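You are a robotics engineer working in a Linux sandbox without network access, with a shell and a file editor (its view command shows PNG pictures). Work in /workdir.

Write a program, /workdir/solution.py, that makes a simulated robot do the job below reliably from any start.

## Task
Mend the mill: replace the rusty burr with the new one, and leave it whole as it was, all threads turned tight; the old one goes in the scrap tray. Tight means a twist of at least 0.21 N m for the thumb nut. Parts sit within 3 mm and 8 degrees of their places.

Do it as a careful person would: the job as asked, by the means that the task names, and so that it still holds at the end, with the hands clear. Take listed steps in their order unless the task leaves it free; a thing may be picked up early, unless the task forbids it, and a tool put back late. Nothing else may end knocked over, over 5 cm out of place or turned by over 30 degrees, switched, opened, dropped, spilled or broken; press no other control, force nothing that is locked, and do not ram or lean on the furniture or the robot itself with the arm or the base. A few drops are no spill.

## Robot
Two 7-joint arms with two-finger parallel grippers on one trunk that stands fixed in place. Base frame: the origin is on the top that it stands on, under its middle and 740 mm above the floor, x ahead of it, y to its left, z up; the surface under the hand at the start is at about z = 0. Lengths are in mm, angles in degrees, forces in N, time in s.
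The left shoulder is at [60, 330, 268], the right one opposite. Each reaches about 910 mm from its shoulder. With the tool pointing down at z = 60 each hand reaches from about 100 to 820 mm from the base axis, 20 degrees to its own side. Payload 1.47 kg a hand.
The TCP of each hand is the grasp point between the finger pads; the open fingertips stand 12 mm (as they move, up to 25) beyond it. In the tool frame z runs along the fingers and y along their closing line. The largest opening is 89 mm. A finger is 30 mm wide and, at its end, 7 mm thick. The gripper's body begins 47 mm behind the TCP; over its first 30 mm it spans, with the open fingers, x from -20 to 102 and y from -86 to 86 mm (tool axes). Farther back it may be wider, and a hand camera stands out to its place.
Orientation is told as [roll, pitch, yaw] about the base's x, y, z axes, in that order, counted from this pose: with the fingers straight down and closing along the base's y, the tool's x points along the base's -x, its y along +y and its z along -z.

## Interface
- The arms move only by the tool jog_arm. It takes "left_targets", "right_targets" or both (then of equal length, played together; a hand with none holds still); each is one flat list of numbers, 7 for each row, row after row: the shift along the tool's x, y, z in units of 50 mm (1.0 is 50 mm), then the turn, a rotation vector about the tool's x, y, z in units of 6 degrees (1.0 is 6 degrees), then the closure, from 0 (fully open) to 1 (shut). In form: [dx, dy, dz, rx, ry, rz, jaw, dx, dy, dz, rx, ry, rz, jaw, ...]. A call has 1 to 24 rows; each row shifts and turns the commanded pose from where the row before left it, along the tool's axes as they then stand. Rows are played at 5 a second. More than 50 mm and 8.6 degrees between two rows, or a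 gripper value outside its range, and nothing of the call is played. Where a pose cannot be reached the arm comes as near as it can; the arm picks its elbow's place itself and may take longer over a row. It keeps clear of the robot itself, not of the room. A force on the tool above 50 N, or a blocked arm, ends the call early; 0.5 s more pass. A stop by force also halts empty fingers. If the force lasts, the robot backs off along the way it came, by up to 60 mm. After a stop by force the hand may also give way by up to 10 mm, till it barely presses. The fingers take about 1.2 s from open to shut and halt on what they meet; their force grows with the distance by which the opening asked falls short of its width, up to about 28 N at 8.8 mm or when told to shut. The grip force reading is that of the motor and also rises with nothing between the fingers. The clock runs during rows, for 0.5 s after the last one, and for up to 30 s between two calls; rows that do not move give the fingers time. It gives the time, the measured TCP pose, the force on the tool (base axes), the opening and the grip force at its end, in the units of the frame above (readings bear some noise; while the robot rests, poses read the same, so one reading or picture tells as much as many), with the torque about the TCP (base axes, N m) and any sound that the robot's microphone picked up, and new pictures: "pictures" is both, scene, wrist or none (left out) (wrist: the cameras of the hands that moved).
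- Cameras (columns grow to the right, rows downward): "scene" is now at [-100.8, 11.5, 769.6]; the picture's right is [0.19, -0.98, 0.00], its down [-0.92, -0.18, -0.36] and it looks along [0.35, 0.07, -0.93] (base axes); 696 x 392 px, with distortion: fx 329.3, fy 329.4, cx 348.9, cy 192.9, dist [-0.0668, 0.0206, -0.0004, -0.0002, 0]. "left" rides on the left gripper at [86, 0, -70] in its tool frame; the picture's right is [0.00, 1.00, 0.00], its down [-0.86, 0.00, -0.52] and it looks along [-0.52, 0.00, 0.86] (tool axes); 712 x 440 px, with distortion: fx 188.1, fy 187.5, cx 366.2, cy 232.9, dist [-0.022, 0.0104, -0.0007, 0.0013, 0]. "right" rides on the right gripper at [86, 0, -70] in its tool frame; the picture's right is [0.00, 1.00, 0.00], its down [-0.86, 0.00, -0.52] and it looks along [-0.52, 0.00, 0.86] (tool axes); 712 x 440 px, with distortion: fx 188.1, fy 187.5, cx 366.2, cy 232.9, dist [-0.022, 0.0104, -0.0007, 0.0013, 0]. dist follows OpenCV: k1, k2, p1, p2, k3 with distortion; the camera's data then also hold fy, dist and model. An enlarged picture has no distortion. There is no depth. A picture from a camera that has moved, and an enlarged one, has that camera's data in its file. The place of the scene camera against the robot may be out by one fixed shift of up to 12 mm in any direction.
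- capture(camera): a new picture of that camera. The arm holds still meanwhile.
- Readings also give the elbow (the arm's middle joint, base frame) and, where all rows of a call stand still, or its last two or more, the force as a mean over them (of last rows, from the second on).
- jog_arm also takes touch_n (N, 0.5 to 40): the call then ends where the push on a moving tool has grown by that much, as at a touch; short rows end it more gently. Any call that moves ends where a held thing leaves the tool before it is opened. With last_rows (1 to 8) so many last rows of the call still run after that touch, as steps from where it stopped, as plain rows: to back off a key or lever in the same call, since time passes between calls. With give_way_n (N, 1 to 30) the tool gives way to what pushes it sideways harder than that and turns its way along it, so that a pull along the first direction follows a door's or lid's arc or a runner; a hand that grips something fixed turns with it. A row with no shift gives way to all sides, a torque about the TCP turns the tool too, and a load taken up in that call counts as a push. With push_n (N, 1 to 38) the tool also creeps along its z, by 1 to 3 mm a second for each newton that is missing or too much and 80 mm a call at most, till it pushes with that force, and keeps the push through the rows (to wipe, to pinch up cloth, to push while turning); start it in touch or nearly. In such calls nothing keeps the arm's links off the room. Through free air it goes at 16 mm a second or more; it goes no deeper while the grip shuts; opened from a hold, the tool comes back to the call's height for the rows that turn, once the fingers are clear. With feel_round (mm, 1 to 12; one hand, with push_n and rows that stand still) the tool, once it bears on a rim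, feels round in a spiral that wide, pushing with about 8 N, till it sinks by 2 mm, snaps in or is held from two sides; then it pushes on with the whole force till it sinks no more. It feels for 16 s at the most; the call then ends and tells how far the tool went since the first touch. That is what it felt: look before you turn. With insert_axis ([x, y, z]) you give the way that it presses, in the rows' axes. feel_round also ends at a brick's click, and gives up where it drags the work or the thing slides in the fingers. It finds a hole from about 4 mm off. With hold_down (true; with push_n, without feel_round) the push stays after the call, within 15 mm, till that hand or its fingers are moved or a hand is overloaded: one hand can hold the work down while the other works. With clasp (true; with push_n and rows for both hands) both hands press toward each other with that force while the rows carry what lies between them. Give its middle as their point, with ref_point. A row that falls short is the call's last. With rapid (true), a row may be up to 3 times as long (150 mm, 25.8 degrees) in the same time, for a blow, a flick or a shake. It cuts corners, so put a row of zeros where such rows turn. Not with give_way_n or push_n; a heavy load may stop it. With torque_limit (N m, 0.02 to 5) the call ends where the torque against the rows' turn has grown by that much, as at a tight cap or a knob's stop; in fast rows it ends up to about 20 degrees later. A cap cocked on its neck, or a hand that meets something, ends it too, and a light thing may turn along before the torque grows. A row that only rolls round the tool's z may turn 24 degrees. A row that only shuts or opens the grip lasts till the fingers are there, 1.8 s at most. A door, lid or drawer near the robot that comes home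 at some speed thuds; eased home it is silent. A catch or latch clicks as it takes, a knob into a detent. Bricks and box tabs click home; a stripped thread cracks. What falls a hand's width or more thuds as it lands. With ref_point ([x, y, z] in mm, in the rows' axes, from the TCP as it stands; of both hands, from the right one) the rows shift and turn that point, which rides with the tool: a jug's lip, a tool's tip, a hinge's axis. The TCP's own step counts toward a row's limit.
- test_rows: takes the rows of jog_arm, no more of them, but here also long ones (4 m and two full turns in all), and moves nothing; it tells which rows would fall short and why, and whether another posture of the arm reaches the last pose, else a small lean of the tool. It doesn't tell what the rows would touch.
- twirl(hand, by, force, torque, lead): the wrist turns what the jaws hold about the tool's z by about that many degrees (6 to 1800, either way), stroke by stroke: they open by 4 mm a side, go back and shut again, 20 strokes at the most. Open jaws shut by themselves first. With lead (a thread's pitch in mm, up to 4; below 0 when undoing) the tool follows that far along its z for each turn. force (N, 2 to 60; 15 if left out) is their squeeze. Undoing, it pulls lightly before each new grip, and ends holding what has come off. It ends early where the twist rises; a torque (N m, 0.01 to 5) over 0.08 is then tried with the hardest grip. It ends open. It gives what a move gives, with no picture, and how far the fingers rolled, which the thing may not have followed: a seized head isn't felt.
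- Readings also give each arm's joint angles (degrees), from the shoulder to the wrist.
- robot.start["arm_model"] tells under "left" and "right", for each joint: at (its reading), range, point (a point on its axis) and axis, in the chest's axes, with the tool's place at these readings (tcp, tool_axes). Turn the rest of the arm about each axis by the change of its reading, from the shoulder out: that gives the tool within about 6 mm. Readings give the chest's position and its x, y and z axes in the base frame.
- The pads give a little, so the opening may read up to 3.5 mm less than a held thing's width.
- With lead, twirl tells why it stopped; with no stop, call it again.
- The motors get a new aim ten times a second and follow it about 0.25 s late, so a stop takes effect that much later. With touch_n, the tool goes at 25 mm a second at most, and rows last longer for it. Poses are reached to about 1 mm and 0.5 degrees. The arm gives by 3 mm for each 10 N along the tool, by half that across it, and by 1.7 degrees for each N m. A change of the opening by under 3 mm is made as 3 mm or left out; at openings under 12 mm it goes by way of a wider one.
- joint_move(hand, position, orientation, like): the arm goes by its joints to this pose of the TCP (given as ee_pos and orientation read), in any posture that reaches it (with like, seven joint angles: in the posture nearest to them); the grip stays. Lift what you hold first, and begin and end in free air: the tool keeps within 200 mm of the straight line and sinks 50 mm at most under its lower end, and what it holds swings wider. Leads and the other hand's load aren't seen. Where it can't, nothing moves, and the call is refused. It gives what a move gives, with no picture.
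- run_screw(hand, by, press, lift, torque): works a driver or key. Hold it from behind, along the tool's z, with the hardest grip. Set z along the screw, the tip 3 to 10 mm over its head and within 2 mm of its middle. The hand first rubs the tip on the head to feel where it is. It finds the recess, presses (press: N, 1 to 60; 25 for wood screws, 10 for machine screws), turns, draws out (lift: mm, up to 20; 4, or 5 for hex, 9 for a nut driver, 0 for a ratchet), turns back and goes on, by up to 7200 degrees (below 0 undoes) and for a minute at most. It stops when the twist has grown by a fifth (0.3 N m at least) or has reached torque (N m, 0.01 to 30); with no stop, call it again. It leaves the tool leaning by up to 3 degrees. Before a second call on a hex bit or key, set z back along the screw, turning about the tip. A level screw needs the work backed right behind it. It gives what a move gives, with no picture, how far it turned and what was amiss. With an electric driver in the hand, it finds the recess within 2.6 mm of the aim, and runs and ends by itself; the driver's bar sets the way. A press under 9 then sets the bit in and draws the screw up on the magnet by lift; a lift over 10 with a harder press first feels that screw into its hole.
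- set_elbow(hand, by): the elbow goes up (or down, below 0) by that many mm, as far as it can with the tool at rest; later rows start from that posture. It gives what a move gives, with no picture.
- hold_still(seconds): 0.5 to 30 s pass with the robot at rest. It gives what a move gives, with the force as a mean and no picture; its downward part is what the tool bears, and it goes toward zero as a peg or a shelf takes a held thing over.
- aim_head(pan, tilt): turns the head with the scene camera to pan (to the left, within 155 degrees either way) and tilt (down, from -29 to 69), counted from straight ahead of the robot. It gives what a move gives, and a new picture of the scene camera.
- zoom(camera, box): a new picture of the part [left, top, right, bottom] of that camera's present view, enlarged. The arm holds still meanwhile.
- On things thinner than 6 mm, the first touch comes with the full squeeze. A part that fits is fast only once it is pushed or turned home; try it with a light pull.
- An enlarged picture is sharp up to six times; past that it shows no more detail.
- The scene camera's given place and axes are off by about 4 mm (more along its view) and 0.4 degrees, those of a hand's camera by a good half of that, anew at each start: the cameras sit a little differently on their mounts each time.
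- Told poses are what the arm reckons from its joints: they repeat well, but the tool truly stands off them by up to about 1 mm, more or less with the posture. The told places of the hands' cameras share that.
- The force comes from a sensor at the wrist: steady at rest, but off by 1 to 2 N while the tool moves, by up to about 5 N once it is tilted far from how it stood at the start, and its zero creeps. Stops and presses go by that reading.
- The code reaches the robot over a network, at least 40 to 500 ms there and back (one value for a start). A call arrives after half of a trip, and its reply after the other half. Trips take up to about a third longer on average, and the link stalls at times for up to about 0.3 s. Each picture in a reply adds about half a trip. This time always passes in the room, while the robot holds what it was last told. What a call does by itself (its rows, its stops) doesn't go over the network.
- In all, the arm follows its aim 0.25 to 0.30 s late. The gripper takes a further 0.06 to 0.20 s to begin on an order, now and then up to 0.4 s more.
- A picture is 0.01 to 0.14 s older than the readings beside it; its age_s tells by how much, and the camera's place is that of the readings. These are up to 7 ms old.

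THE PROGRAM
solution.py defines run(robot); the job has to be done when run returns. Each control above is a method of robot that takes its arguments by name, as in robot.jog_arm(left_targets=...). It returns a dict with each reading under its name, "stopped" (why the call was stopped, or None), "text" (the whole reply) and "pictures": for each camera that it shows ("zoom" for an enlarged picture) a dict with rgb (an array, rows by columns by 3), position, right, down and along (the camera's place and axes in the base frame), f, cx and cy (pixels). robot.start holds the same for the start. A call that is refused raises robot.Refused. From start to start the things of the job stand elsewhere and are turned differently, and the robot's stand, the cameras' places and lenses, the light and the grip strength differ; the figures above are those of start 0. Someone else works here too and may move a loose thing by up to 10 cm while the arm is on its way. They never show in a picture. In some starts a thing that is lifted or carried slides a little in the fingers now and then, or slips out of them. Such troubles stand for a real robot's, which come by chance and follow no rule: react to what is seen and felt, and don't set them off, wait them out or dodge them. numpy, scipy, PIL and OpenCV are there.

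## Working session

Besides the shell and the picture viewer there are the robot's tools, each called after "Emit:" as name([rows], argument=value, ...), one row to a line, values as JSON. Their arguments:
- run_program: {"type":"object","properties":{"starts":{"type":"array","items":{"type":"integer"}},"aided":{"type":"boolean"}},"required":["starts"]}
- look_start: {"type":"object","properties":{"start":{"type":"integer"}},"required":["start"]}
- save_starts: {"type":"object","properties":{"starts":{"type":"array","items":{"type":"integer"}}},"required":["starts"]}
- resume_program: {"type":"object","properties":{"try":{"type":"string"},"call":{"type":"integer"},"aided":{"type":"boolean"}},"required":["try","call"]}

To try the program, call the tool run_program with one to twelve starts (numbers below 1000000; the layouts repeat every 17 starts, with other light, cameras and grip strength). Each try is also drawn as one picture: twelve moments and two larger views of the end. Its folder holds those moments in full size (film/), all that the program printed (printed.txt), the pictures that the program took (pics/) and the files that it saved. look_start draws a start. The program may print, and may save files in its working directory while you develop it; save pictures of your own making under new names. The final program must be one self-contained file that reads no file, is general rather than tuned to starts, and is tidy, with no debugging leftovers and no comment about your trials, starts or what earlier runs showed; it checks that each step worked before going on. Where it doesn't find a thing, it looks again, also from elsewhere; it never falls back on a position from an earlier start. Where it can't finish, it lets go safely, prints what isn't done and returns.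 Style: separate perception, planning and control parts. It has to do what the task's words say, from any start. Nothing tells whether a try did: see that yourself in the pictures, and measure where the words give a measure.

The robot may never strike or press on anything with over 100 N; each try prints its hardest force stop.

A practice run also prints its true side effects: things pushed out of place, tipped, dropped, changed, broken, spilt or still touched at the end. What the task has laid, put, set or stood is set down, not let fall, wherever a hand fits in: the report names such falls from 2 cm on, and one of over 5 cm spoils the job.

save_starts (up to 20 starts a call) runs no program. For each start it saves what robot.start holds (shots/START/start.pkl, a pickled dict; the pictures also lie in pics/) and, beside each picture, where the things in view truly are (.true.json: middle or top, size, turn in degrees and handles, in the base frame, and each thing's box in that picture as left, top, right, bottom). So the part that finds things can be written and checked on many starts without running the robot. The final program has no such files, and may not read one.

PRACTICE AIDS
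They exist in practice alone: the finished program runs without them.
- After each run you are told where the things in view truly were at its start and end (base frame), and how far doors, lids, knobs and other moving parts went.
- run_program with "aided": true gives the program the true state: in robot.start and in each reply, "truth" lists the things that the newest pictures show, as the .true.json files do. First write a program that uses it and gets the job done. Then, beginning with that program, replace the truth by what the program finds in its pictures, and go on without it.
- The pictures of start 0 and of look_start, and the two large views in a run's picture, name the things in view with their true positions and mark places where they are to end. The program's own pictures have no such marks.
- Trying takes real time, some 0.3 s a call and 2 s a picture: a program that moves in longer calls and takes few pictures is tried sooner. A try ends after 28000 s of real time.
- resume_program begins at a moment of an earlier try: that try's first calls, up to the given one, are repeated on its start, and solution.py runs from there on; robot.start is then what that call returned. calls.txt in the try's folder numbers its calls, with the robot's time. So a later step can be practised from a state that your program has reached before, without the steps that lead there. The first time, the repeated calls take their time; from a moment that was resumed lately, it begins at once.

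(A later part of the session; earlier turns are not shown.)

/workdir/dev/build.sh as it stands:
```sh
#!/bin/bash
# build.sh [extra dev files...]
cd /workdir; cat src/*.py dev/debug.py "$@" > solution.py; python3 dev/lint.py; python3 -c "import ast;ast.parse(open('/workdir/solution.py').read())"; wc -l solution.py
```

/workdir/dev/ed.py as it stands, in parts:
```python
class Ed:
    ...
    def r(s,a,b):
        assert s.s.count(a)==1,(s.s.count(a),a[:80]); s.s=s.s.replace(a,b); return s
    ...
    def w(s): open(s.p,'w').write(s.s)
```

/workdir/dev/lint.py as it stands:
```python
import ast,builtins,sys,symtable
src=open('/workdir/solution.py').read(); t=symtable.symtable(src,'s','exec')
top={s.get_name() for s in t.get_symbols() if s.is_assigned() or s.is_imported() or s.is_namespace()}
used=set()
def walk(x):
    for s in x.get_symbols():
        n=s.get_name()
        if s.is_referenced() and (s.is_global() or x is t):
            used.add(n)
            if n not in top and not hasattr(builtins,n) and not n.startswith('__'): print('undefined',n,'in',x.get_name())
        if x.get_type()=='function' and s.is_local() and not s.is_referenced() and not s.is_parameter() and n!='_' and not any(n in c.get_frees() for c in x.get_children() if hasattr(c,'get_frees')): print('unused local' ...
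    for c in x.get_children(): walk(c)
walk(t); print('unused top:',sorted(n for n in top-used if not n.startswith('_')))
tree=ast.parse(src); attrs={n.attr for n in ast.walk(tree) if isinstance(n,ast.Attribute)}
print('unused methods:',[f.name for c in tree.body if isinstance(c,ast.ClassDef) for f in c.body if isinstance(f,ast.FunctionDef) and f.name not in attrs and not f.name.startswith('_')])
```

```bash
cd /workdir; cut -c1-210 runs/052_start134/log.txt | grep -v " way "
```

```text
[596 c353] on spindle hopper None
[600 c355] spot hopper None
[609 c360] on spindle hopper None
[613 c362] spot hopper None
[628 c368] on spindle hopper None
[632 c370] spot hopper None
[632 c370] hopper [ 224.57 -205.56   49.33] [48.04 13.71  2.85] 0.62 (-3004 -2758 -2986 -2748 -2993 -2775 -3002 -2785) 23925
[632 c370] adrift hopper [ 255.85 -236.26   77.22]
[654 c378] PRINT Setback: the fingers cannot lift the hopper
[663 c387] spot hopper None
[663 c387] PRINT Setback: the camera does not show the hopper
[690 c406] hopper [ 225.51 -205.08   49.56] [ 49.07 288.31   1.09] 0.65 (-3116 -3031 -3115 -3031 -3124 -3018 -3125 -2955) 25050
[690 c406] adrift hopper [ 263.56 -185.28   78.7 ]
[716 c416] PRINT Setback: the fingers cannot lift the hopper
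[752 c438] hopper [ 225.21 -205.49   49.17] [ 48.77 368.68   0.88] 0.65 (-3150 -2924 -3144 -3081 -3146 -3102 -3152 -2981) 25800
[752 c438] adrift hopper [ 252.58 -238.98   77.83]
[768 c444] touched [ 0.32 -0.12 14.27] [-0.7 -0.3  1. ]
[768 c444] PRINT Setback: the fingers touched something over the hopper
[797 c464] hopper [ 225.14 -202.52   48.96] [ 46.49 282.71   5.45] 0.64 (-3103 -3033 -3099 -3045 -3110 -3012 -3107 -2942) 26550
[797 c464] adrift hopper [ 262.02 -182.4    79.21]
[812 c471] lift hopper [ -0.53  -2.63 108.36] 180.00
[824 c475] set down hopper [ 517.33 -479.68  108.36   71.96] True -21.46
[824 c475] PRINT Setback: the hopper has slipped
[826 c476] lost hopper [ 500.44 -457.41  -21.07]
[839 c486] spot hopper ([ 519.14 -453.51    0.  ] [18.7   3.9  21.07] 30.48 0.81 None)
[839 c486] == next: put on the hopper
[849 c491] spot hopper ([ 519.49 -454.59    0.  ] [ 0.35 -1.08  0.  ] 30.40 0.71 None)
[858 c497] between hopper ([-0.01  0.57  0.  ] 0.07 0.71)
[861 c500] between hopper ([ 0.01 -0.38  0.  ] 0.06 0.72)
[861 c500] lift hopper [-0.4  -0.09 63.4 ] -0.13
[873 c504] over hopper [-0.3  -0.53]
[879 c506] seat hopper [ 32. -53.  12. 177.  12.  56. -58.] [ 0.2   0.27 -0.3 ] [-0.7 -0.2  0.4]
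[882 c509] bridge 0.42
[882 c509] align hopper -89.67 0.27
[882 c509] == next: end
[882 c509] == next: end
[885 c513] == next: end
[885 c513] PRINT The mill is mended.
```

```bash
cd /workdir; dev/build.sh | grep -v unused
```

```text
2034 solution.py
```

Emit:
run_program(starts=[136,137,138,139,140,141,142,143,144,145,146,147], aided=true)

```text
start 136: the program ran to its end; ended at 842 s after 458 calls; force stops 0; side effects: none; picture: runs/053_start136/film.png
truly, at the start (base frame, mm): new burr middle [105.0, -14.0, 20.0], turned -28.0 degrees; brass bush middle [212.0, -100.0, 74.0], turned -90.0 degrees; brass hopper middle [212.0, -100.0, 68.0], turned -90.0 degrees; notched collar middle [212.0, -100.0, 96.0], turned -90.0 degrees; mill crank middle [212.0, -145.0, 121.0], turned -90.0 degrees; thumb nut middle [212.0, -100.0, 118.0], turned -90.0 degrees; rusty burr middle [212.0, -100.0, 46.0], turned -90.0 degrees; scrap tray top [247.0, 167.0, 4.0], turned 88.0 degrees; leaflet middle [512.0, -68.0, 133.0], turned -92.0 degrees
truly, at the end (base frame, mm): new burr middle [212.0, -101.0, 46.0], turned 32.0 degrees; brass hopper middle [212.0, -100.0, 68.0], turned -90.0 degrees; notched collar middle [212.0, -100.0, 96.0], turned -89.0 degrees; mill crank middle [212.0, -145.0, 121.0], turned -90.0 degrees; thumb nut middle [212.0, -100.0, 118.0], turned 106.0 degrees; rusty burr middle [242.0, 173.0, 24.0], turned -59.0 degrees; scrap tray top [247.0, 167.0, 4.0], turned 88.0 degrees; scrap tray middle [247.0, 167.0, 13.0], turned 88.0 degrees; leaflet middle [512.0, -68.0, 133.0], turned -92.0 degrees
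Setback: the fingers are not round the new burr
The mill is mended.

start 137: the program ran to its end; ended at 852 s after 508 calls; force stops 0; side effects: none; picture: runs/053_start137/film.png
truly, at the start (base frame, mm): new burr middle [146.0, 200.0, 20.0], turned -38.0 degrees; brass bush middle [150.0, 62.0, 74.0], turned -135.0 degrees; brass hopper middle [150.0, 62.0, 68.0], turned -135.0 degrees; notched collar middle [150.0, 62.0, 96.0], turned -135.0 degrees; mill crank middle [118.0, 30.0, 121.0], turned -135.0 degrees; thumb nut middle [150.0, 62.0, 118.0], turned -135.0 degrees; rusty burr middle [150.0, 62.0, 46.0], turned -135.0 degrees; scrap tray top [272.0, 233.0, 4.0], turned 127.0 degrees; leaflet middle [487.0, 76.0, 133.0], turned -116.0 degrees; scrap tray middle [272.0, 233.0, 13.0], turned 127.0 degrees
truly, at the end (base frame, mm): new burr middle [150.0, 62.0, 46.0], turned 6.0 degrees; brass bush middle [150.0, 62.0, 74.0], turned -137.0 degrees; brass hopper middle [150.0, 62.0, 68.0], turned -135.0 degrees; notched collar middle [150.0, 62.0, 96.0], turned -135.0 degrees; mill crank middle [119.0, 31.0, 121.0], turned -135.0 degrees; thumb nut middle [150.0, 62.0, 118.0], turned -84.0 degrees; rusty burr middle [275.0, 241.0, 24.0], turned -31.0 degrees; scrap tray top [272.0, 233.0, 4.0], turned 127.0 degrees; leaflet middle [487.0, 76.0, 133.0], turned -116.0 degrees; scrap tray middle [272.0, 233.0, 13.0], turned 127.0 degrees
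The mill is mended.

start 138: the program ran to its end; ended at 807 s after 481 calls; force stops 0; side effects: none; picture: runs/053_start138/film.png
truly, at the start (base frame, mm): new burr middle [268.0, 41.0, 20.0], turned 11.0 degrees; brass hopper middle [212.0, -100.0, 68.0], turned -90.0 degrees; notched collar middle [212.0, -100.0, 96.0], turned -90.0 degrees; mill crank middle [212.0, -145.0, 121.0], turned -90.0 degrees; thumb nut middle [212.0, -100.0, 118.0], turned -90.0 degrees; rusty burr middle [212.0, -100.0, 46.0], turned -90.0 degrees; scrap tray top [254.0, 323.0, 4.0], turned 141.0 degrees; leaflet middle [512.0, 31.0, 133.0], turned -75.0 degrees
truly, at the end (base frame, mm): new burr middle [212.0, -101.0, 46.0], turned -18.0 degrees; brass hopper middle [213.0, -100.0, 68.0], turned -90.0 degrees; notched collar middle [212.0, -100.0, 96.0], turned -91.0 degrees; mill crank middle [211.0, -145.0, 121.0], turned -92.0 degrees; thumb nut middle [212.0, -100.0, 118.0], turned 115.0 degrees; rusty burr middle [261.0, 319.0, 24.0], turned -91.0 degrees; scrap tray top [254.0, 324.0, 4.0], turned 141.0 degrees; leaflet middle [512.0, 31.0, 133.0], turned -75.0 degrees
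Setback: stopped in row 12 (right hand): the held thing left the tool; the commanded pose is now the measured one
Setback: stopped in row 4 (right hand): the held thing left the tool; the commanded pose is now the measured one
The mill is mended.

start 139: the program ran to its end; ended at 862 s after 511 calls; force stops 0; side effects: none; picture: runs/053_start139/film.png
truly, at the start (base frame, mm): new burr middle [479.0, 273.0, 20.0], turned 60.0 degrees; brass hopper middle [150.0, 62.0, 68.0], turned -135.0 degrees; notched collar middle [150.0, 62.0, 96.0], turned -135.0 degrees; mill crank middle [118.0, 30.0, 121.0], turned -135.0 degrees; thumb nut middle [150.0, 62.0, 118.0], turned -135.0 degrees; rusty burr middle [150.0, 62.0, 46.0], turned -135.0 degrees; scrap tray top [279.0, 200.0, 4.0], turned -46.0 degrees; leaflet middle [524.0, 65.0, 133.0], turned -141.0 degrees; scrap tray middle [279.0, 200.0, 13.0], turned -46.0 degrees
truly, at the end (base frame, mm): new burr middle [150.0, 62.0, 46.0], turned -47.0 degrees; brass bush middle [150.0, 62.0, 74.0], turned -136.0 degrees; brass hopper middle [150.0, 63.0, 68.0], turned -135.0 degrees; notched collar middle [150.0, 62.0, 96.0], turned -135.0 degrees; mill crank middle [117.0, 32.0, 121.0], turned -137.0 degrees; thumb nut middle [150.0, 62.0, 118.0], turned -23.0 degrees; rusty burr middle [282.0, 202.0, 24.0], turned -90.0 degrees; scrap tray top [279.0, 200.0, 4.0], turned -46.0 degrees; scrap tray middle [279.0, 200.0, 13.0], turned -46.0 degrees; leaflet middle [524.0, 65.0, 133.0], turned -141.0 degrees
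Setback: the fingers are not round the thumb nut
The mill is mended.

start 140: the program ran to its end; ended at 751 s after 467 calls; force stops 0; side effects: none; picture: runs/053_start140/film.png
truly, at the start (base frame, mm): new burr middle [203.0, 129.0, 20.0], turned 59.0 degrees; brass bush middle [212.0, -200.0, 74.0], turned -90.0 degrees; brass hopper middle [212.0, -200.0, 68.0], turned -90.0 degrees; notched collar middle [212.0, -200.0, 96.0], turned -90.0 degrees; mill crank middle [212.0, -245.0, 121.0], turned -90.0 degrees; thumb nut middle [212.0, -200.0, 118.0], turned -90.0 degrees; rusty burr middle [212.0, -200.0, 46.0], turned -90.0 degrees; scrap tray top [165.0, -3.0, 4.0], turned -155.0 degrees; leaflet middle [513.0, -74.0, 133.0], turned -83.0 degrees; scrap tray middle [165.0, -3.0, 13.0], turned -155.0 degrees
truly, at the end (base frame, mm): new burr middle [212.0, -200.0, 46.0], turned 6.0 degrees; brass hopper middle [213.0, -200.0, 68.0], turned -90.0 degrees; notched collar middle [212.0, -200.0, 96.0], turned -91.0 degrees; mill crank middle [211.0, -245.0, 121.0], turned -92.0 degrees; thumb nut middle [212.0, -200.0, 118.0], turned -88.0 degrees; rusty burr middle [168.0, -3.0, 24.0], turned -90.0 degrees; scrap tray top [165.0, -3.0, 4.0], turned -155.0 degrees; scrap tray middle [165.0, -3.0, 13.0], turned -155.0 degrees; leaflet middle [513.0, -74.0, 133.0], turned -83.0 degrees
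Setback: stopped in row 11 (right hand): the held thing left the tool; the commanded pose is now the measured one
Setback: stopped in row 11 (right hand): the held thing left the tool; the commanded pose is now the measured one
The mill is mended.

start 141: the program ran to its end; ended at 828 s after 479 calls; force stops 0; side effects: none; picture: runs/053_start141/film.png
truly, at the start (base frame, mm): new burr middle [215.0, -94.0, 20.0], turned 111.0 degrees; brass bush middle [212.0, -250.0, 74.0], turned -90.0 degrees; brass hopper middle [212.0, -250.0, 68.0], turned -90.0 degrees; notched collar middle [212.0, -250.0, 96.0], turned -90.0 degrees; mill crank middle [212.0, -295.0, 121.0], turned -90.0 degrees; thumb nut middle [212.0, -250.0, 118.0], turned -90.0 degrees; rusty burr middle [212.0, -250.0, 46.0], turned -90.0 degrees; scrap tray top [115.0, 166.0, 4.0], turned -3.0 degrees; leaflet middle [504.0, -85.0, 133.0], turned -94.0 degrees
truly, at the end (base frame, mm): new burr middle [212.0, -250.0, 46.0], turned 8.0 degrees; brass hopper middle [213.0, -250.0, 68.0], turned -91.0 degrees; notched collar middle [212.0, -250.0, 96.0], turned -91.0 degrees; mill crank middle [211.0, -295.0, 121.0], turned -91.0 degrees; thumb nut middle [212.0, -250.0, 118.0], turned 118.0 degrees; rusty burr middle [111.0, 157.0, 24.0], turned -53.0 degrees; scrap tray top [115.0, 166.0, 4.0], turned -3.0 degrees; scrap tray middle [115.0, 166.0, 13.0], turned -3.0 degrees
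Setback: the fingers are not round the new burr
The mill is mended.

start 142: the program ran to its end; ended at 747 s after 446 calls; force stops 0; side effects: none; picture: runs/053_start142/film.png
truly, at the start (base frame, mm): new burr middle [163.0, -8.0, 20.0], turned -109.0 degrees; brass bush middle [262.0, -200.0, 74.0], turned -90.0 degrees; brass hopper middle [262.0, -200.0, 68.0], turned -90.0 degrees; notched collar middle [262.0, -200.0, 96.0], turned -90.0 degrees; mill crank middle [262.0, -245.0, 121.0], turned -90.0 degrees; thumb nut middle [262.0, -200.0, 118.0], turned -90.0 degrees; rusty burr middle [262.0, -200.0, 46.0], turned -90.0 degrees; scrap tray top [238.0, 202.0, 4.0], turned -80.0 degrees; leaflet middle [523.0, 43.0, 133.0], turned -71.0 degrees; scrap tray middle [238.0, 202.0, 13.0], turned -80.0 degrees
truly, at the end (base frame, mm): new burr middle [262.0, -200.0, 46.0], turned -82.0 degrees; brass bush middle [262.0, -200.0, 74.0], turned -83.0 degrees; brass hopper middle [263.0, -200.0, 68.0], turned -89.0 degrees; notched collar middle [262.0, -200.0, 96.0], turned -1.0 degrees; mill crank middle [261.0, -245.0, 121.0], turned -91.0 degrees; thumb nut middle [262.0, -200.0, 118.0], turned 110.0 degrees; rusty burr middle [241.0, 192.0, 24.0], turned -60.0 degrees; scrap tray top [238.0, 202.0, 4.0], turned -80.0 degrees; scrap tray middle [238.0, 202.0, 13.0], turned -80.0 degrees; leaflet middle [523.0, 43.0, 133.0], turned -71.0 degrees
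Setback: stopped in row 21 (right hand): the held thing left the tool; the commanded pose is now the measured one
The mill is mended.

start 143: the program ran to its end; ended at 733 s after 470 calls; force stops 0; side effects: none; picture: runs/053_start143/film.png
truly, at the start (base frame, mm): new burr middle [222.0, -23.0, 20.0], turned -86.0 degrees; brass hopper middle [262.0, -200.0, 68.0], turned -90.0 degrees; notched collar middle [262.0, -200.0, 96.0], turned -90.0 degrees; mill crank middle [262.0, -245.0, 121.0], turned -90.0 degrees; thumb nut middle [262.0, -200.0, 118.0], turned -90.0 degrees; rusty burr middle [262.0, -200.0, 46.0], turned -90.0 degrees; scrap tray top [159.0, 150.0, 4.0], turned -92.0 degrees; leaflet middle [561.0, -136.0, 133.0], turned -108.0 degrees; scrap tray middle [159.0, 150.0, 13.0], turned -92.0 degrees
truly, at the end (base frame, mm): new burr middle [262.0, -200.0, 46.0], turned -117.0 degrees; brass hopper middle [262.0, -200.0, 68.0], turned -90.0 degrees; notched collar middle [262.0, -200.0, 96.0], turned -120.0 degrees; mill crank middle [261.0, -245.0, 121.0], turned -92.0 degrees; thumb nut middle [262.0, -200.0, 118.0], turned 110.0 degrees; rusty burr middle [165.0, 159.0, 24.0], turned -22.0 degrees; scrap tray top [159.0, 150.0, 4.0], turned -92.0 degrees; scrap tray middle [159.0, 150.0, 13.0], turned -92.0 degrees
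Setback: stopped in row 7 (right hand): the held thing left the tool; the commanded pose is now the measured one
Setback: stopped in row 14 (right hand): the held thing left the tool; the commanded pose is now the measured one
The mill is mended.

start 144: the program ran to its end; ended at 855 s after 492 calls; force stops 0; side effects: none; picture: runs/053_start144/film.png
truly, at the start (base frame, mm): new burr middle [266.0, 41.0, 20.0], turned -126.0 degrees; brass bush middle [150.0, 62.0, 74.0], turned -135.0 degrees; brass hopper middle [150.0, 62.0, 68.0], turned -135.0 degrees; notched collar middle [150.0, 62.0, 96.0], turned -135.0 degrees; mill crank middle [118.0, 30.0, 121.0], turned -135.0 degrees; thumb nut middle [150.0, 62.0, 118.0], turned -135.0 degrees; rusty burr middle [150.0, 62.0, 46.0], turned -135.0 degrees; scrap tray top [227.0, 261.0, 4.0], turned 108.0 degrees; leaflet middle [451.0, -32.0, 133.0], turned -124.0 degrees; scrap tray middle [227.0, 261.0, 13.0], turned 108.0 degrees
truly, at the end (base frame, mm): new burr middle [150.0, 62.0, 46.0], turned 69.0 degrees; brass hopper middle [150.0, 62.0, 68.0], turned -134.0 degrees; notched collar middle [150.0, 62.0, 96.0], turned -134.0 degrees; mill crank middle [118.0, 31.0, 121.0], turned -135.0 degrees; thumb nut middle [150.0, 62.0, 118.0], turned -84.0 degrees; rusty burr middle [227.0, 261.0, 24.0], turned -92.0 degrees; scrap tray top [227.0, 261.0, 4.0], turned 108.0 degrees; scrap tray middle [227.0, 261.0, 13.0], turned 108.0 degrees; leaflet middle [451.0, -32.0, 133.0], turned -124.0 degrees
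The mill is mended.

start 145: the program ran to its end; ended at 849 s after 465 calls; force stops 0; side effects: none; picture: runs/053_start145/film.png
truly, at the start (base frame, mm): new burr middle [249.0, 35.0, 20.0], turned 65.0 degrees; brass bush middle [212.0, -300.0, 74.0], turned -90.0 degrees; brass hopper middle [212.0, -300.0, 68.0], turned -90.0 degrees; notched collar middle [212.0, -300.0, 96.0], turned -90.0 degrees; mill crank middle [212.0, -345.0, 121.0], turned -90.0 degrees; thumb nut middle [212.0, -300.0, 118.0], turned -90.0 degrees; rusty burr middle [212.0, -300.0, 46.0], turned -90.0 degrees; scrap tray top [135.0, -113.0, 4.0], turned 147.0 degrees; leaflet middle [493.0, -260.0, 133.0], turned -100.0 degrees; scrap tray middle [135.0, -113.0, 13.0], turned 147.0 degrees
truly, at the end (base frame, mm): new burr middle [212.0, -300.0, 46.0], turned 5.0 degrees; brass bush middle [212.0, -300.0, 74.0], turned -90.0 degrees; brass hopper middle [212.0, -300.0, 68.0], turned -90.0 degrees; notched collar middle [212.0, -300.0, 96.0], turned -89.0 degrees; mill crank middle [212.0, -345.0, 121.0], turned -90.0 degrees; thumb nut middle [212.0, -300.0, 118.0], turned 100.0 degrees; rusty burr middle [137.0, -115.0, 24.0], turned -90.0 degrees; scrap tray top [135.0, -113.0, 4.0], turned 147.0 degrees; scrap tray middle [135.0, -113.0, 13.0], turned 147.0 degrees
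The mill is mended.

start 146: the program ran to its end; ended at 907 s after 446 calls; force stops 0; side effects: none; picture: runs/053_start146/film.png
truly, at the start (base frame, mm): new burr middle [278.0, -192.0, 20.0], turned -179.0 degrees; brass bush middle [262.0, -350.0, 74.0], turned -90.0 degrees; brass hopper middle [262.0, -350.0, 68.0], turned -90.0 degrees; notched collar middle [262.0, -350.0, 96.0], turned -90.0 degrees; mill crank middle [262.0, -395.0, 121.0], turned -90.0 degrees; thumb nut middle [262.0, -350.0, 118.0], turned -90.0 degrees; rusty burr middle [262.0, -350.0, 46.0], turned -90.0 degrees; scrap tray top [160.0, 25.0, 4.0], turned -179.0 degrees; leaflet middle [529.0, -116.0, 133.0], turned -102.0 degrees; scrap tray middle [160.0, 25.0, 13.0], turned -179.0 degrees
truly, at the end (base frame, mm): new burr middle [262.0, -350.0, 46.0], turned 38.0 degrees; brass bush middle [263.0, -350.0, 74.0], turned -82.0 degrees; brass hopper middle [263.0, -350.0, 68.0], turned -89.0 degrees; notched collar middle [262.0, -350.0, 96.0], turned -91.0 degrees; mill crank middle [261.0, -395.0, 121.0], turned -92.0 degrees; thumb nut middle [262.0, -350.0, 118.0], turned 113.0 degrees; rusty burr middle [156.0, 21.0, 24.0], turned -60.0 degrees; scrap tray top [160.0, 25.0, 4.0], turned -179.0 degrees; scrap tray middle [160.0, 25.0, 13.0], turned -179.0 degrees
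Setback: stopped in row 5 (right hand): the held thing left the tool; the commanded pose is now the measured one
The mill is mended.

start 147: the program ran to its end; ended at 788 s after 479 calls; force stops 0; side effects: none; picture: runs/053_start147/film.png
truly, at the start (base frame, mm): new burr middle [269.0, 389.0, 20.0], turned 144.0 degrees; brass bush middle [150.0, 62.0, 74.0], turned -135.0 degrees; brass hopper middle [150.0, 62.0, 68.0], turned -135.0 degrees; notched collar middle [150.0, 62.0, 96.0], turned -135.0 degrees; mill crank middle [118.0, 30.0, 121.0], turned -135.0 degrees; thumb nut middle [150.0, 62.0, 118.0], turned -135.0 degrees; rusty burr middle [150.0, 62.0, 46.0], turned -135.0 degrees; scrap tray top [250.0, 183.0, 4.0], turned -55.0 degrees; leaflet middle [500.0, 63.0, 133.0], turned -125.0 degrees; scrap tray middle [250.0, 183.0, 13.0], turned -55.0 degrees
truly, at the end (base frame, mm): new burr middle [150.0, 62.0, 46.0], turned -172.0 degrees; brass bush middle [150.0, 62.0, 74.0], turned -137.0 degrees; brass hopper middle [150.0, 62.0, 68.0], turned -134.0 degrees; notched collar middle [150.0, 62.0, 96.0], turned -137.0 degrees; mill crank middle [118.0, 31.0, 121.0], turned -137.0 degrees; thumb nut middle [150.0, 62.0, 118.0], turned -82.0 degrees; rusty burr middle [246.0, 183.0, 24.0], turned -31.0 degrees; scrap tray top [250.0, 183.0, 4.0], turned -55.0 degrees; scrap tray middle [250.0, 183.0, 13.0], turned -55.0 degrees; leaflet middle [500.0, 63.0, 133.0], turned -125.0 degrees
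The mill is mended.
```

```bash
cd /workdir; for d in runs/053_*; do echo $d $(grep -h "fastened" $d/log.txt | cut -c1-150); done; for s in 136 139 141; do grep -B6 -A6 "not round" runs/053_start$s/log.txt | grep -v " way " | cut -c1-170; echo; done; for d in runs/047_* runs/044_*; do grep -h "fastened" $d/log.txt | awk '{printf "%s ", $NF}'; done
```

```text
runs/053_start136 [824 c447] fastened ((109.65 0.86) (109.50 0.74) (110.14 0.91)) -0.20
runs/053_start137 [837 c497] fastened ((110.05 0.94) None (109.64 0.96)) 0.15
runs/053_start138 [786 c468] fastened ((109.97 0.94) (109.89 0.99) (109.90 0.79)) -1.67
runs/053_start139 [848 c500] fastened ((110.14 0.95) (109.70 0.92) (109.95 0.97)) -1.60
runs/053_start140 [737 c456] fastened ((110.14 0.94) (109.82 0.91) (109.49 0.99)) -1.96
runs/053_start141 [809 c467] fastened ((110.26 0.96) (110.67 0.78) (110.32 0.98)) -1.14
runs/053_start142 [730 c434] fastened ((109.98 0.81) (109.71 0.94) (110.38 0.94)) -0.77
runs/053_start143 [715 c457] fastened ((110.19 0.95) (110.34 0.98) (109.70 0.95)) -1.40
runs/053_start144 [838 c481] fastened ((109.95 0.95) None (110.05 0.96)) -0.06
runs/053_start145 [829 c453] fastened ((110.12 0.94) (110.02 0.97) (109.71 0.92)) -0.02
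runs/053_start146 [884 c434] fastened ((109.52 0.98) (109.61 0.81) (109.19 0.80)) -1.58
runs/053_start147 [773 c468] fastened ((109.96 0.70) (110.07 0.61) (110.66 0.95)) -1.72
[374 c201] set down rusty burr [242.43 172.99  58.9  150.  ] True 0.30
[375 c202] == next: put on the new burr
[387 c210] spot new burr ([105.11 -14.21   0.  ] [ 6.98 -8.37  0.  ] 0.00 0.95 None)
[399 c217] between new burr None
[399 c217] PRINT Setback: the fingers are not round the new burr
[412 c225] spot new burr ([ 88.19 -87.41   0.  ] [-16.93 -73.2    0.  ] 0.00 1.00 None)
[422 c231] spot new burr ([ 88.06 -86.91   0.  ] [-0.12  0.5   0.  ] 0.00 0.97 None)
[434 c238] between new burr ([-0.21 -0.42 -0.  ] 0.00 0.91)

[605 c354] felt [-1.07 -0.02  0.2 ] [0.  0.6 0.8]
[606 c355] == next: screw the thumb nut tight
[616 c363] spot thumb nut ([199.63 -79.98   0.  ] [ 0.2  -0.19  0.  ] 0.00 0.84 None)
[627 c369] between thumb nut None
[627 c369] PRINT Setback: the fingers are not round the thumb nut
[638 c377] spot thumb nut ([136.46 -83.04   0.  ] [-63.16  -3.06   0.  ] 0.00 0.83 None)
[642 c382] spot thumb nut ([136.49 -83.58   0.  ] [ 0.03 -0.54  0.  ] 0.00 0.84 None)
[654 c389] between thumb nut ([ 0.07  0.43 -0.  ] -149.31 0.86)

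[386 c220] set down rusty burr [110.44 156.62  57.3  240.  ] True -0.30
[387 c221] == next: put on the new burr
[397 c228] spot new burr ([213.74 -95.01   0.  ] [2.59 0.44 0.  ] 0.00 1.00 None)
[406 c234] between new burr None
[406 c234] PRINT Setback: the fingers are not round the new burr
[417 c242] spot new burr ([200.44 -46.13   0.  ] [-13.3   48.88   0.  ] 0.00 1.00 None)
[421 c246] spot new burr ([200.13 -46.35   0.  ] [-0.32 -0.22  0.  ] 0.00 0.94 None)
[430 c252] between new burr ([0.45 0.18 0.  ] 0.00 0.94)

-1.28 -1.48 -0.99 -1.44 -1.60 -0.32 -1.87 -1.69 -1.43 -1.39 -1.32 -1.47 -1.32 -0.28 -1.68 -1.71 -1.49 -0.67 -1.40 -1.10 
```

```bash
cd /workdir/dev; cat > /tmp/e.py <<'EOF'
from ed import Ed
e = Ed('b_drawing.py'); e.w()
e = Ed('d_planning.py')
e.r('CRANK_LEAD = 3.2 ', 'CRANK_LEAD = 4.2 ').w()
e = Ed('f_job.py')
e.r('''            part.place, part.fell = "lost", True
''', '''            part.yaw, part.place, part.fell = arm.yaw - part.grip_turn, "lost", True
''').w()
EOF
PYTHONPATH=. python3 /tmp/e.py; cd ..; cp -r src src_v7; dev/build.sh | grep -v unused
```

```text
2034 solution.py
```

Emit:
run_program(starts=[148,149,150,151,152,153,154,155,156,157,158,159], aided=true)

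```text
start 148: the program ran to its end; ended at 736 s after 436 calls; force stops 0; side effects: none; picture: runs/054_start148/film.png
truly, at the start (base frame, mm): new burr middle [200.0, -107.0, 20.0], turned 157.0 degrees; brass bush middle [262.0, -250.0, 74.0], turned -90.0 degrees; brass hopper middle [262.0, -250.0, 68.0], turned -90.0 degrees; notched collar middle [262.0, -250.0, 96.0], turned -90.0 degrees; mill crank middle [262.0, -295.0, 121.0], turned -90.0 degrees; thumb nut middle [262.0, -250.0, 118.0], turned -90.0 degrees; rusty burr middle [262.0, -250.0, 46.0], turned -90.0 degrees; scrap tray top [209.0, 107.0, 4.0], turned -62.0 degrees; leaflet middle [597.0, -163.0, 133.0], turned -91.0 degrees; scrap tray middle [209.0, 107.0, 13.0], turned -62.0 degrees
truly, at the end (base frame, mm): new burr middle [263.0, -250.0, 46.0], turned 127.0 degrees; brass bush middle [262.0, -250.0, 74.0], turned -85.0 degrees; brass hopper middle [262.0, -250.0, 68.0], turned -90.0 degrees; notched collar middle [262.0, -250.0, 96.0], turned -90.0 degrees; mill crank middle [262.0, -295.0, 121.0], turned -91.0 degrees; thumb nut middle [262.0, -250.0, 118.0], turned 110.0 degrees; rusty burr middle [214.0, 108.0, 24.0], turned -53.0 degrees; scrap tray top [210.0, 107.0, 4.0], turned -62.0 degrees; scrap tray middle [210.0, 107.0, 13.0], turned -62.0 degrees
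Setback: stopped in row 10 (right hand): the held thing left the tool; the commanded pose is now the measured one
The mill is mended.

start 149: the program ran to its end; ended at 832 s after 512 calls; force stops 0; side effects: none; picture: runs/054_start149/film.png
truly, at the start (base frame, mm): new burr middle [229.0, 327.0, 20.0], turned -177.0 degrees; brass bush middle [150.0, 62.0, 74.0], turned -135.0 degrees; brass hopper middle [150.0, 62.0, 68.0], turned -135.0 degrees; notched collar middle [150.0, 62.0, 96.0], turned -135.0 degrees; mill crank middle [118.0, 30.0, 121.0], turned -135.0 degrees; thumb nut middle [150.0, 62.0, 118.0], turned -135.0 degrees; rusty burr middle [150.0, 62.0, 46.0], turned -135.0 degrees; scrap tray top [306.0, 227.0, 4.0], turned -117.0 degrees; leaflet middle [521.0, 35.0, 133.0], turned -126.0 degrees; scrap tray middle [306.0, 227.0, 13.0], turned -117.0 degrees
truly, at the end (base frame, mm): new burr middle [150.0, 62.0, 46.0], turned -43.0 degrees; brass bush middle [150.0, 62.0, 74.0], turned -140.0 degrees; brass hopper middle [150.0, 62.0, 68.0], turned -134.0 degrees; notched collar middle [150.0, 62.0, 96.0], turned -137.0 degrees; mill crank middle [118.0, 31.0, 121.0], turned -136.0 degrees; thumb nut middle [150.0, 62.0, 118.0], turned -83.0 degrees; rusty burr middle [304.0, 231.0, 24.0], turned -91.0 degrees; scrap tray top [306.0, 227.0, 4.0], turned -117.0 degrees; scrap tray middle [306.0, 227.0, 13.0], turned -117.0 degrees; leaflet middle [521.0, 35.0, 133.0], turned -126.0 degrees
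The mill is mended.

start 150: the program ran to its end; ended at 808 s after 441 calls; force stops 0; side effects: none; picture: runs/054_start150/film.png
truly, at the start (base frame, mm): new burr middle [110.0, -7.0, 20.0], turned -101.0 degrees; brass bush middle [262.0, -250.0, 74.0], turned -90.0 degrees; brass hopper middle [262.0, -250.0, 68.0], turned -90.0 degrees; notched collar middle [262.0, -250.0, 96.0], turned -90.0 degrees; mill crank middle [262.0, -295.0, 121.0], turned -90.0 degrees; thumb nut middle [262.0, -250.0, 118.0], turned -90.0 degrees; rusty burr middle [262.0, -250.0, 46.0], turned -90.0 degrees; scrap tray top [189.0, 155.0, 4.0], turned -124.0 degrees; leaflet middle [493.0, 1.0, 133.0], turned -78.0 degrees
truly, at the end (base frame, mm): new burr middle [262.0, -250.0, 46.0], turned -101.0 degrees; brass bush middle [262.0, -250.0, 74.0], turned -85.0 degrees; brass hopper middle [262.0, -250.0, 68.0], turned -89.0 degrees; notched collar middle [262.0, -250.0, 96.0], turned -91.0 degrees; mill crank middle [262.0, -295.0, 121.0], turned -91.0 degrees; thumb nut middle [262.0, -250.0, 118.0], turned 109.0 degrees; rusty burr middle [192.0, 156.0, 24.0], turned -60.0 degrees; scrap tray top [189.0, 155.0, 4.0], turned -124.0 degrees; scrap tray middle [189.0, 155.0, 13.0], turned -124.0 degrees; leaflet middle [493.0, 1.0, 133.0], turned -78.0 degrees
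Setback: stopped in row 12 (right hand): the held thing left the tool; the commanded pose is now the measured one
The mill is mended.

start 151: the program ran to its end; ended at 772 s after 432 calls; force stops 0; side effects: none; picture: runs/054_start151/film.png
truly, at the start (base frame, mm): new burr middle [167.0, 118.0, 20.0], turned 39.0 degrees; brass bush middle [212.0, -200.0, 74.0], turned -90.0 degrees; brass hopper middle [212.0, -200.0, 68.0], turned -90.0 degrees; notched collar middle [212.0, -200.0, 96.0], turned -90.0 degrees; mill crank middle [212.0, -245.0, 121.0], turned -90.0 degrees; thumb nut middle [212.0, -200.0, 118.0], turned -90.0 degrees; rusty burr middle [212.0, -200.0, 46.0], turned -90.0 degrees; scrap tray top [140.0, -18.0, 4.0], turned -22.0 degrees; leaflet middle [501.0, 39.0, 133.0], turned -76.0 degrees; scrap tray middle [140.0, -18.0, 13.0], turned -22.0 degrees
truly, at the end (base frame, mm): new burr middle [212.0, -200.0, 46.0], turned -22.0 degrees; brass hopper middle [213.0, -200.0, 68.0], turned -90.0 degrees; notched collar middle [212.0, -200.0, 96.0], turned -91.0 degrees; mill crank middle [211.0, -245.0, 121.0], turned -91.0 degrees; thumb nut middle [212.0, -200.0, 118.0], turned 99.0 degrees; rusty burr middle [140.0, -18.0, 24.0], turned -89.0 degrees; scrap tray top [140.0, -18.0, 4.0], turned -22.0 degrees; scrap tray middle [140.0, -18.0, 13.0], turned -22.0 degrees
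The mill is mended.

start 152: the program ran to its end; ended at 836 s after 533 calls; force stops 0; side effects: none; picture: runs/054_start152/film.png
truly, at the start (base frame, mm): new burr middle [266.0, -172.0, 20.0], turned 16.0 degrees; brass bush middle [212.0, -300.0, 74.0], turned -90.0 degrees; brass hopper middle [212.0, -300.0, 68.0], turned -90.0 degrees; notched collar middle [212.0, -300.0, 96.0], turned -90.0 degrees; mill crank middle [212.0, -345.0, 121.0], turned -90.0 degrees; thumb nut middle [212.0, -300.0, 118.0], turned -90.0 degrees; rusty burr middle [212.0, -300.0, 46.0], turned -90.0 degrees; scrap tray top [188.0, 94.0, 4.0], turned -89.0 degrees; leaflet middle [492.0, -125.0, 133.0], turned -98.0 degrees; scrap tray middle [188.0, 94.0, 13.0], turned -89.0 degrees
truly, at the end (base frame, mm): new burr middle [212.0, -300.0, 46.0], turned -111.0 degrees; brass bush middle [212.0, -300.0, 74.0], turned -104.0 degrees; brass hopper middle [213.0, -300.0, 68.0], turned -90.0 degrees; notched collar middle [212.0, -300.0, 96.0], turned -91.0 degrees; mill crank middle [211.0, -345.0, 121.0], turned -92.0 degrees; thumb nut middle [212.0, -300.0, 118.0], turned 101.0 degrees; rusty burr middle [184.0, 97.0, 24.0], turned -24.0 degrees; scrap tray top [188.0, 94.0, 4.0], turned -89.0 degrees; scrap tray middle [188.0, 94.0, 13.0], turned -89.0 degrees
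Setback: the fingers are not round the new burr
Setback: stopped in row 5 (right hand): the held thing left the tool; the commanded pose is now the measured one
Setback: stopped in row 4 (right hand): the held thing left the tool; the commanded pose is now the measured one
The mill is mended.

start 153: the program ran to its end; ended at 926 s after 526 calls; force stops 0; side effects: none; picture: runs/054_start153/film.png
truly, at the start (base frame, mm): new burr middle [105.0, -14.0, 20.0], turned -28.0 degrees; brass hopper middle [212.0, -100.0, 68.0], turned -90.0 degrees; notched collar middle [212.0, -100.0, 96.0], turned -90.0 degrees; mill crank middle [212.0, -145.0, 121.0], turned -90.0 degrees; thumb nut middle [212.0, -100.0, 118.0], turned -90.0 degrees; rusty burr middle [212.0, -100.0, 46.0], turned -90.0 degrees; scrap tray top [247.0, 167.0, 4.0], turned 88.0 degrees; leaflet middle [512.0, -68.0, 133.0], turned -92.0 degrees; scrap tray middle [247.0, 167.0, 13.0], turned 88.0 degrees
truly, at the end (base frame, mm): new burr middle [211.0, -100.0, 46.0], turned -37.0 degrees; brass hopper middle [212.0, -100.0, 68.0], turned -91.0 degrees; notched collar middle [212.0, -100.0, 96.0], turned -91.0 degrees; mill crank middle [211.0, -145.0, 121.0], turned -92.0 degrees; thumb nut middle [212.0, -100.0, 118.0], turned 108.0 degrees; rusty burr middle [252.0, 168.0, 24.0], turned -59.0 degrees; scrap tray top [247.0, 167.0, 4.0], turned 88.0 degrees; scrap tray middle [247.0, 167.0, 13.0], turned 88.0 degrees; leaflet middle [512.0, -68.0, 133.0], turned -92.0 degrees
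Setback: stopped in row 6 (left hand): the held thing left the tool; the commanded pose is now the measured one
Setback: stopped in row 7 (left hand): the held thing left the tool; the commanded pose is now the measured one
Setback: stopped in row 6 (left hand): the held thing left the tool; the commanded pose is now the measured one
The mill is mended.

start 154: the program ran to its end; ended at 1063 s after 680 calls; force stops 0; side effects: none; picture: runs/054_start154/film.png
truly, at the start (base frame, mm): new burr middle [146.0, 200.0, 20.0], turned -38.0 degrees; brass bush middle [150.0, 62.0, 74.0], turned -135.0 degrees; brass hopper middle [150.0, 62.0, 68.0], turned -135.0 degrees; notched collar middle [150.0, 62.0, 96.0], turned -135.0 degrees; mill crank middle [118.0, 30.0, 121.0], turned -135.0 degrees; thumb nut middle [150.0, 62.0, 118.0], turned -135.0 degrees; rusty burr middle [150.0, 62.0, 46.0], turned -135.0 degrees; scrap tray top [272.0, 233.0, 4.0], turned 127.0 degrees; leaflet middle [487.0, 76.0, 133.0], turned -116.0 degrees; scrap tray middle [272.0, 233.0, 13.0], turned 127.0 degrees
truly, at the end (base frame, mm): new burr middle [150.0, 62.0, 46.0], turned 178.0 degrees; brass bush middle [150.0, 62.0, 74.0], turned -143.0 degrees; brass hopper middle [150.0, 62.0, 68.0], turned -135.0 degrees; notched collar middle [150.0, 62.0, 96.0], turned -137.0 degrees; mill crank middle [118.0, 31.0, 121.0], turned -137.0 degrees; thumb nut middle [150.0, 62.0, 118.0], turned -83.0 degrees; rusty burr middle [275.0, 236.0, 24.0], turned -90.0 degrees; scrap tray top [272.0, 233.0, 4.0], turned 127.0 degrees; leaflet middle [487.0, 76.0, 133.0], turned -116.0 degrees; scrap tray middle [272.0, 233.0, 13.0], turned 127.0 degrees
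Setback: the fingers are not round the new burr
Setback: the fingers are not round the new burr
Setback: the fingers did not meet the new burr
Setback: stopped in row 5 (right hand): the held thing left the tool; the commanded pose is now the measured one
Setback: the fingers are not round the new burr
Setback: the new burr did not come to stand
Setback: stopped in row 23 (right hand): the held thing left the tool; the commanded pose is now the measured one
Setback: the fingers are not round the new burr
Setback: stopped in row 5 (left hand): the held thing left the tool; the commanded pose is now the measured one
The mill is mended.

start 155: the program ran to its end; ended at 1318 s after 772 calls; force stops 0; side effects: none; picture: runs/054_start155/film.png
truly, at the start (base frame, mm): new burr middle [268.0, 41.0, 20.0], turned 11.0 degrees; brass bush middle [212.0, -100.0, 74.0], turned -90.0 degrees; brass hopper middle [212.0, -100.0, 68.0], turned -90.0 degrees; notched collar middle [212.0, -100.0, 96.0], turned -90.0 degrees; mill crank middle [212.0, -145.0, 121.0], turned -90.0 degrees; thumb nut middle [212.0, -100.0, 118.0], turned -90.0 degrees; rusty burr middle [212.0, -100.0, 46.0], turned -90.0 degrees; scrap tray top [254.0, 323.0, 4.0], turned 141.0 degrees; leaflet middle [512.0, 31.0, 133.0], turned -75.0 degrees; scrap tray middle [254.0, 323.0, 13.0], turned 141.0 degrees
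truly, at the end (base frame, mm): new burr middle [212.0, -100.0, 46.0], turned 8.0 degrees; brass hopper middle [212.0, -100.0, 68.0], turned -90.0 degrees; notched collar middle [212.0, -100.0, 96.0], turned -94.0 degrees; mill crank middle [211.0, -145.0, 121.0], turned -92.0 degrees; thumb nut middle [212.0, -100.0, 118.0], turned 5.0 degrees; rusty burr middle [256.0, 326.0, 24.0], turned 37.0 degrees; scrap tray top [254.0, 323.0, 4.0], turned 141.0 degrees; scrap tray middle [254.0, 323.0, 13.0], turned 141.0 degrees
Setback: stopped in row 5 (left hand): the held thing left the tool; the commanded pose is now the measured one
Setback: the fingers did not meet the thumb nut
Setback: the camera does not show the thumb nut
Setback: the fingers touched something over the thumb nut
Setback: the fingers did not meet the thumb nut
Setback: the fingers touched something over the thumb nut
Setback: the fingers touched something over the thumb nut
Setback: the thumb nut is nowhere to be had
Setback: stopped in row 5 (left hand): the held thing left the tool; the commanded pose is now the measured one
The mill is mended.

start 156: the program ran to its end; ended at 802 s after 485 calls; force stops 0; side effects: none; picture: runs/054_start156/film.png
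truly, at the start (base frame, mm): new burr middle [479.0, 273.0, 20.0], turned 60.0 degrees; brass hopper middle [150.0, 62.0, 68.0], turned -135.0 degrees; notched collar middle [150.0, 62.0, 96.0], turned -135.0 degrees; mill crank middle [118.0, 30.0, 121.0], turned -135.0 degrees; thumb nut middle [150.0, 62.0, 118.0], turned -135.0 degrees; rusty burr middle [150.0, 62.0, 46.0], turned -135.0 degrees; scrap tray top [279.0, 200.0, 4.0], turned -46.0 degrees; leaflet middle [524.0, 65.0, 133.0], turned -141.0 degrees; scrap tray middle [279.0, 200.0, 13.0], turned -46.0 degrees
truly, at the end (base frame, mm): new burr middle [150.0, 62.0, 46.0], turned -46.0 degrees; brass bush middle [150.0, 62.0, 74.0], turned -137.0 degrees; brass hopper middle [150.0, 62.0, 68.0], turned -134.0 degrees; notched collar middle [150.0, 62.0, 96.0], turned -137.0 degrees; mill crank middle [118.0, 31.0, 121.0], turned -137.0 degrees; thumb nut middle [150.0, 62.0, 118.0], turned -83.0 degrees; rusty burr middle [283.0, 201.0, 24.0], turned -91.0 degrees; scrap tray top [279.0, 200.0, 4.0], turned -46.0 degrees; scrap tray middle [279.0, 200.0, 13.0], turned -46.0 degrees; leaflet middle [524.0, 65.0, 133.0], turned -141.0 degrees
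The mill is mended.

start 157: the program ran to its end; ended at 709 s after 431 calls; force stops 0; side effects: none; picture: runs/054_start157/film.png
truly, at the start (base frame, mm): new burr middle [203.0, 129.0, 20.0], turned 59.0 degrees; brass bush middle [212.0, -200.0, 74.0], turned -90.0 degrees; brass hopper middle [212.0, -200.0, 68.0], turned -90.0 degrees; notched collar middle [212.0, -200.0, 96.0], turned -90.0 degrees; mill crank middle [212.0, -245.0, 121.0], turned -90.0 degrees; thumb nut middle [212.0, -200.0, 118.0], turned -90.0 degrees; rusty burr middle [212.0, -200.0, 46.0], turned -90.0 degrees; scrap tray top [165.0, -3.0, 4.0], turned -155.0 degrees; leaflet middle [513.0, -75.0, 133.0], turned -83.0 degrees; scrap tray middle [165.0, -3.0, 13.0], turned -155.0 degrees
truly, at the end (base frame, mm): new burr middle [212.0, -200.0, 46.0], turned 29.0 degrees; brass hopper middle [212.0, -201.0, 68.0], turned -89.0 degrees; notched collar middle [212.0, -200.0, 96.0], turned -90.0 degrees; mill crank middle [212.0, -245.0, 121.0], turned -91.0 degrees; thumb nut middle [212.0, -200.0, 118.0], turned 101.0 degrees; rusty burr middle [168.0, 2.0, 24.0], turned 7.0 degrees; scrap tray top [165.0, -3.0, 4.0], turned -155.0 degrees; scrap tray middle [165.0, -3.0, 13.0], turned -155.0 degrees; leaflet middle [513.0, -75.0, 133.0], turned -83.0 degrees
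The mill is mended.

start 158: the program ran to its end; ended at 831 s after 477 calls; force stops 0; side effects: none; picture: runs/054_start158/film.png
truly, at the start (base frame, mm): new burr middle [215.0, -94.0, 20.0], turned 111.0 degrees; brass hopper middle [212.0, -250.0, 68.0], turned -90.0 degrees; notched collar middle [212.0, -250.0, 96.0], turned -90.0 degrees; mill crank middle [212.0, -295.0, 121.0], turned -90.0 degrees; thumb nut middle [212.0, -250.0, 118.0], turned -90.0 degrees; rusty burr middle [212.0, -250.0, 46.0], turned -90.0 degrees; scrap tray top [115.0, 166.0, 4.0], turned -3.0 degrees; leaflet middle [504.0, -85.0, 133.0], turned -94.0 degrees
truly, at the end (base frame, mm): new burr middle [212.0, -250.0, 46.0], turned 81.0 degrees; brass hopper middle [212.0, -250.0, 68.0], turned -90.0 degrees; notched collar middle [212.0, -250.0, 96.0], turned -91.0 degrees; mill crank middle [211.0, -295.0, 121.0], turned -92.0 degrees; thumb nut middle [212.0, -250.0, 118.0], turned 116.0 degrees; rusty burr middle [116.0, 168.0, 24.0], turned -58.0 degrees; scrap tray top [115.0, 166.0, 4.0], turned -3.0 degrees; scrap tray middle [115.0, 166.0, 13.0], turned -3.0 degrees
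Setback: the right arm fell short of its aim
The mill is mended.

start 159: the program ran to its end; ended at 680 s after 430 calls; force stops 0; side effects: none; picture: runs/054_start159/film.png
truly, at the start (base frame, mm): new burr middle [163.0, -8.0, 20.0], turned -109.0 degrees; brass hopper middle [262.0, -200.0, 68.0], turned -90.0 degrees; notched collar middle [262.0, -200.0, 96.0], turned -90.0 degrees; mill crank middle [262.0, -245.0, 121.0], turned -90.0 degrees; thumb nut middle [262.0, -200.0, 118.0], turned -90.0 degrees; rusty burr middle [262.0, -200.0, 46.0], turned -90.0 degrees; scrap tray top [238.0, 202.0, 4.0], turned -80.0 degrees; leaflet middle [523.0, 43.0, 133.0], turned -71.0 degrees; scrap tray middle [238.0, 202.0, 13.0], turned -80.0 degrees
truly, at the end (base frame, mm): new burr middle [262.0, -200.0, 46.0], turned -82.0 degrees; brass hopper middle [263.0, -200.0, 68.0], turned -90.0 degrees; notched collar middle [262.0, -200.0, 96.0], turned -91.0 degrees; mill crank middle [261.0, -245.0, 121.0], turned -92.0 degrees; thumb nut middle [262.0, -200.0, 118.0], turned 110.0 degrees; rusty burr middle [237.0, 202.0, 24.0], turned 32.0 degrees; scrap tray top [238.0, 202.0, 4.0], turned -80.0 degrees; scrap tray middle [238.0, 202.0, 13.0], turned -80.0 degrees; leaflet middle [523.0, 43.0, 133.0], turned -71.0 degrees
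The mill is mended.
```

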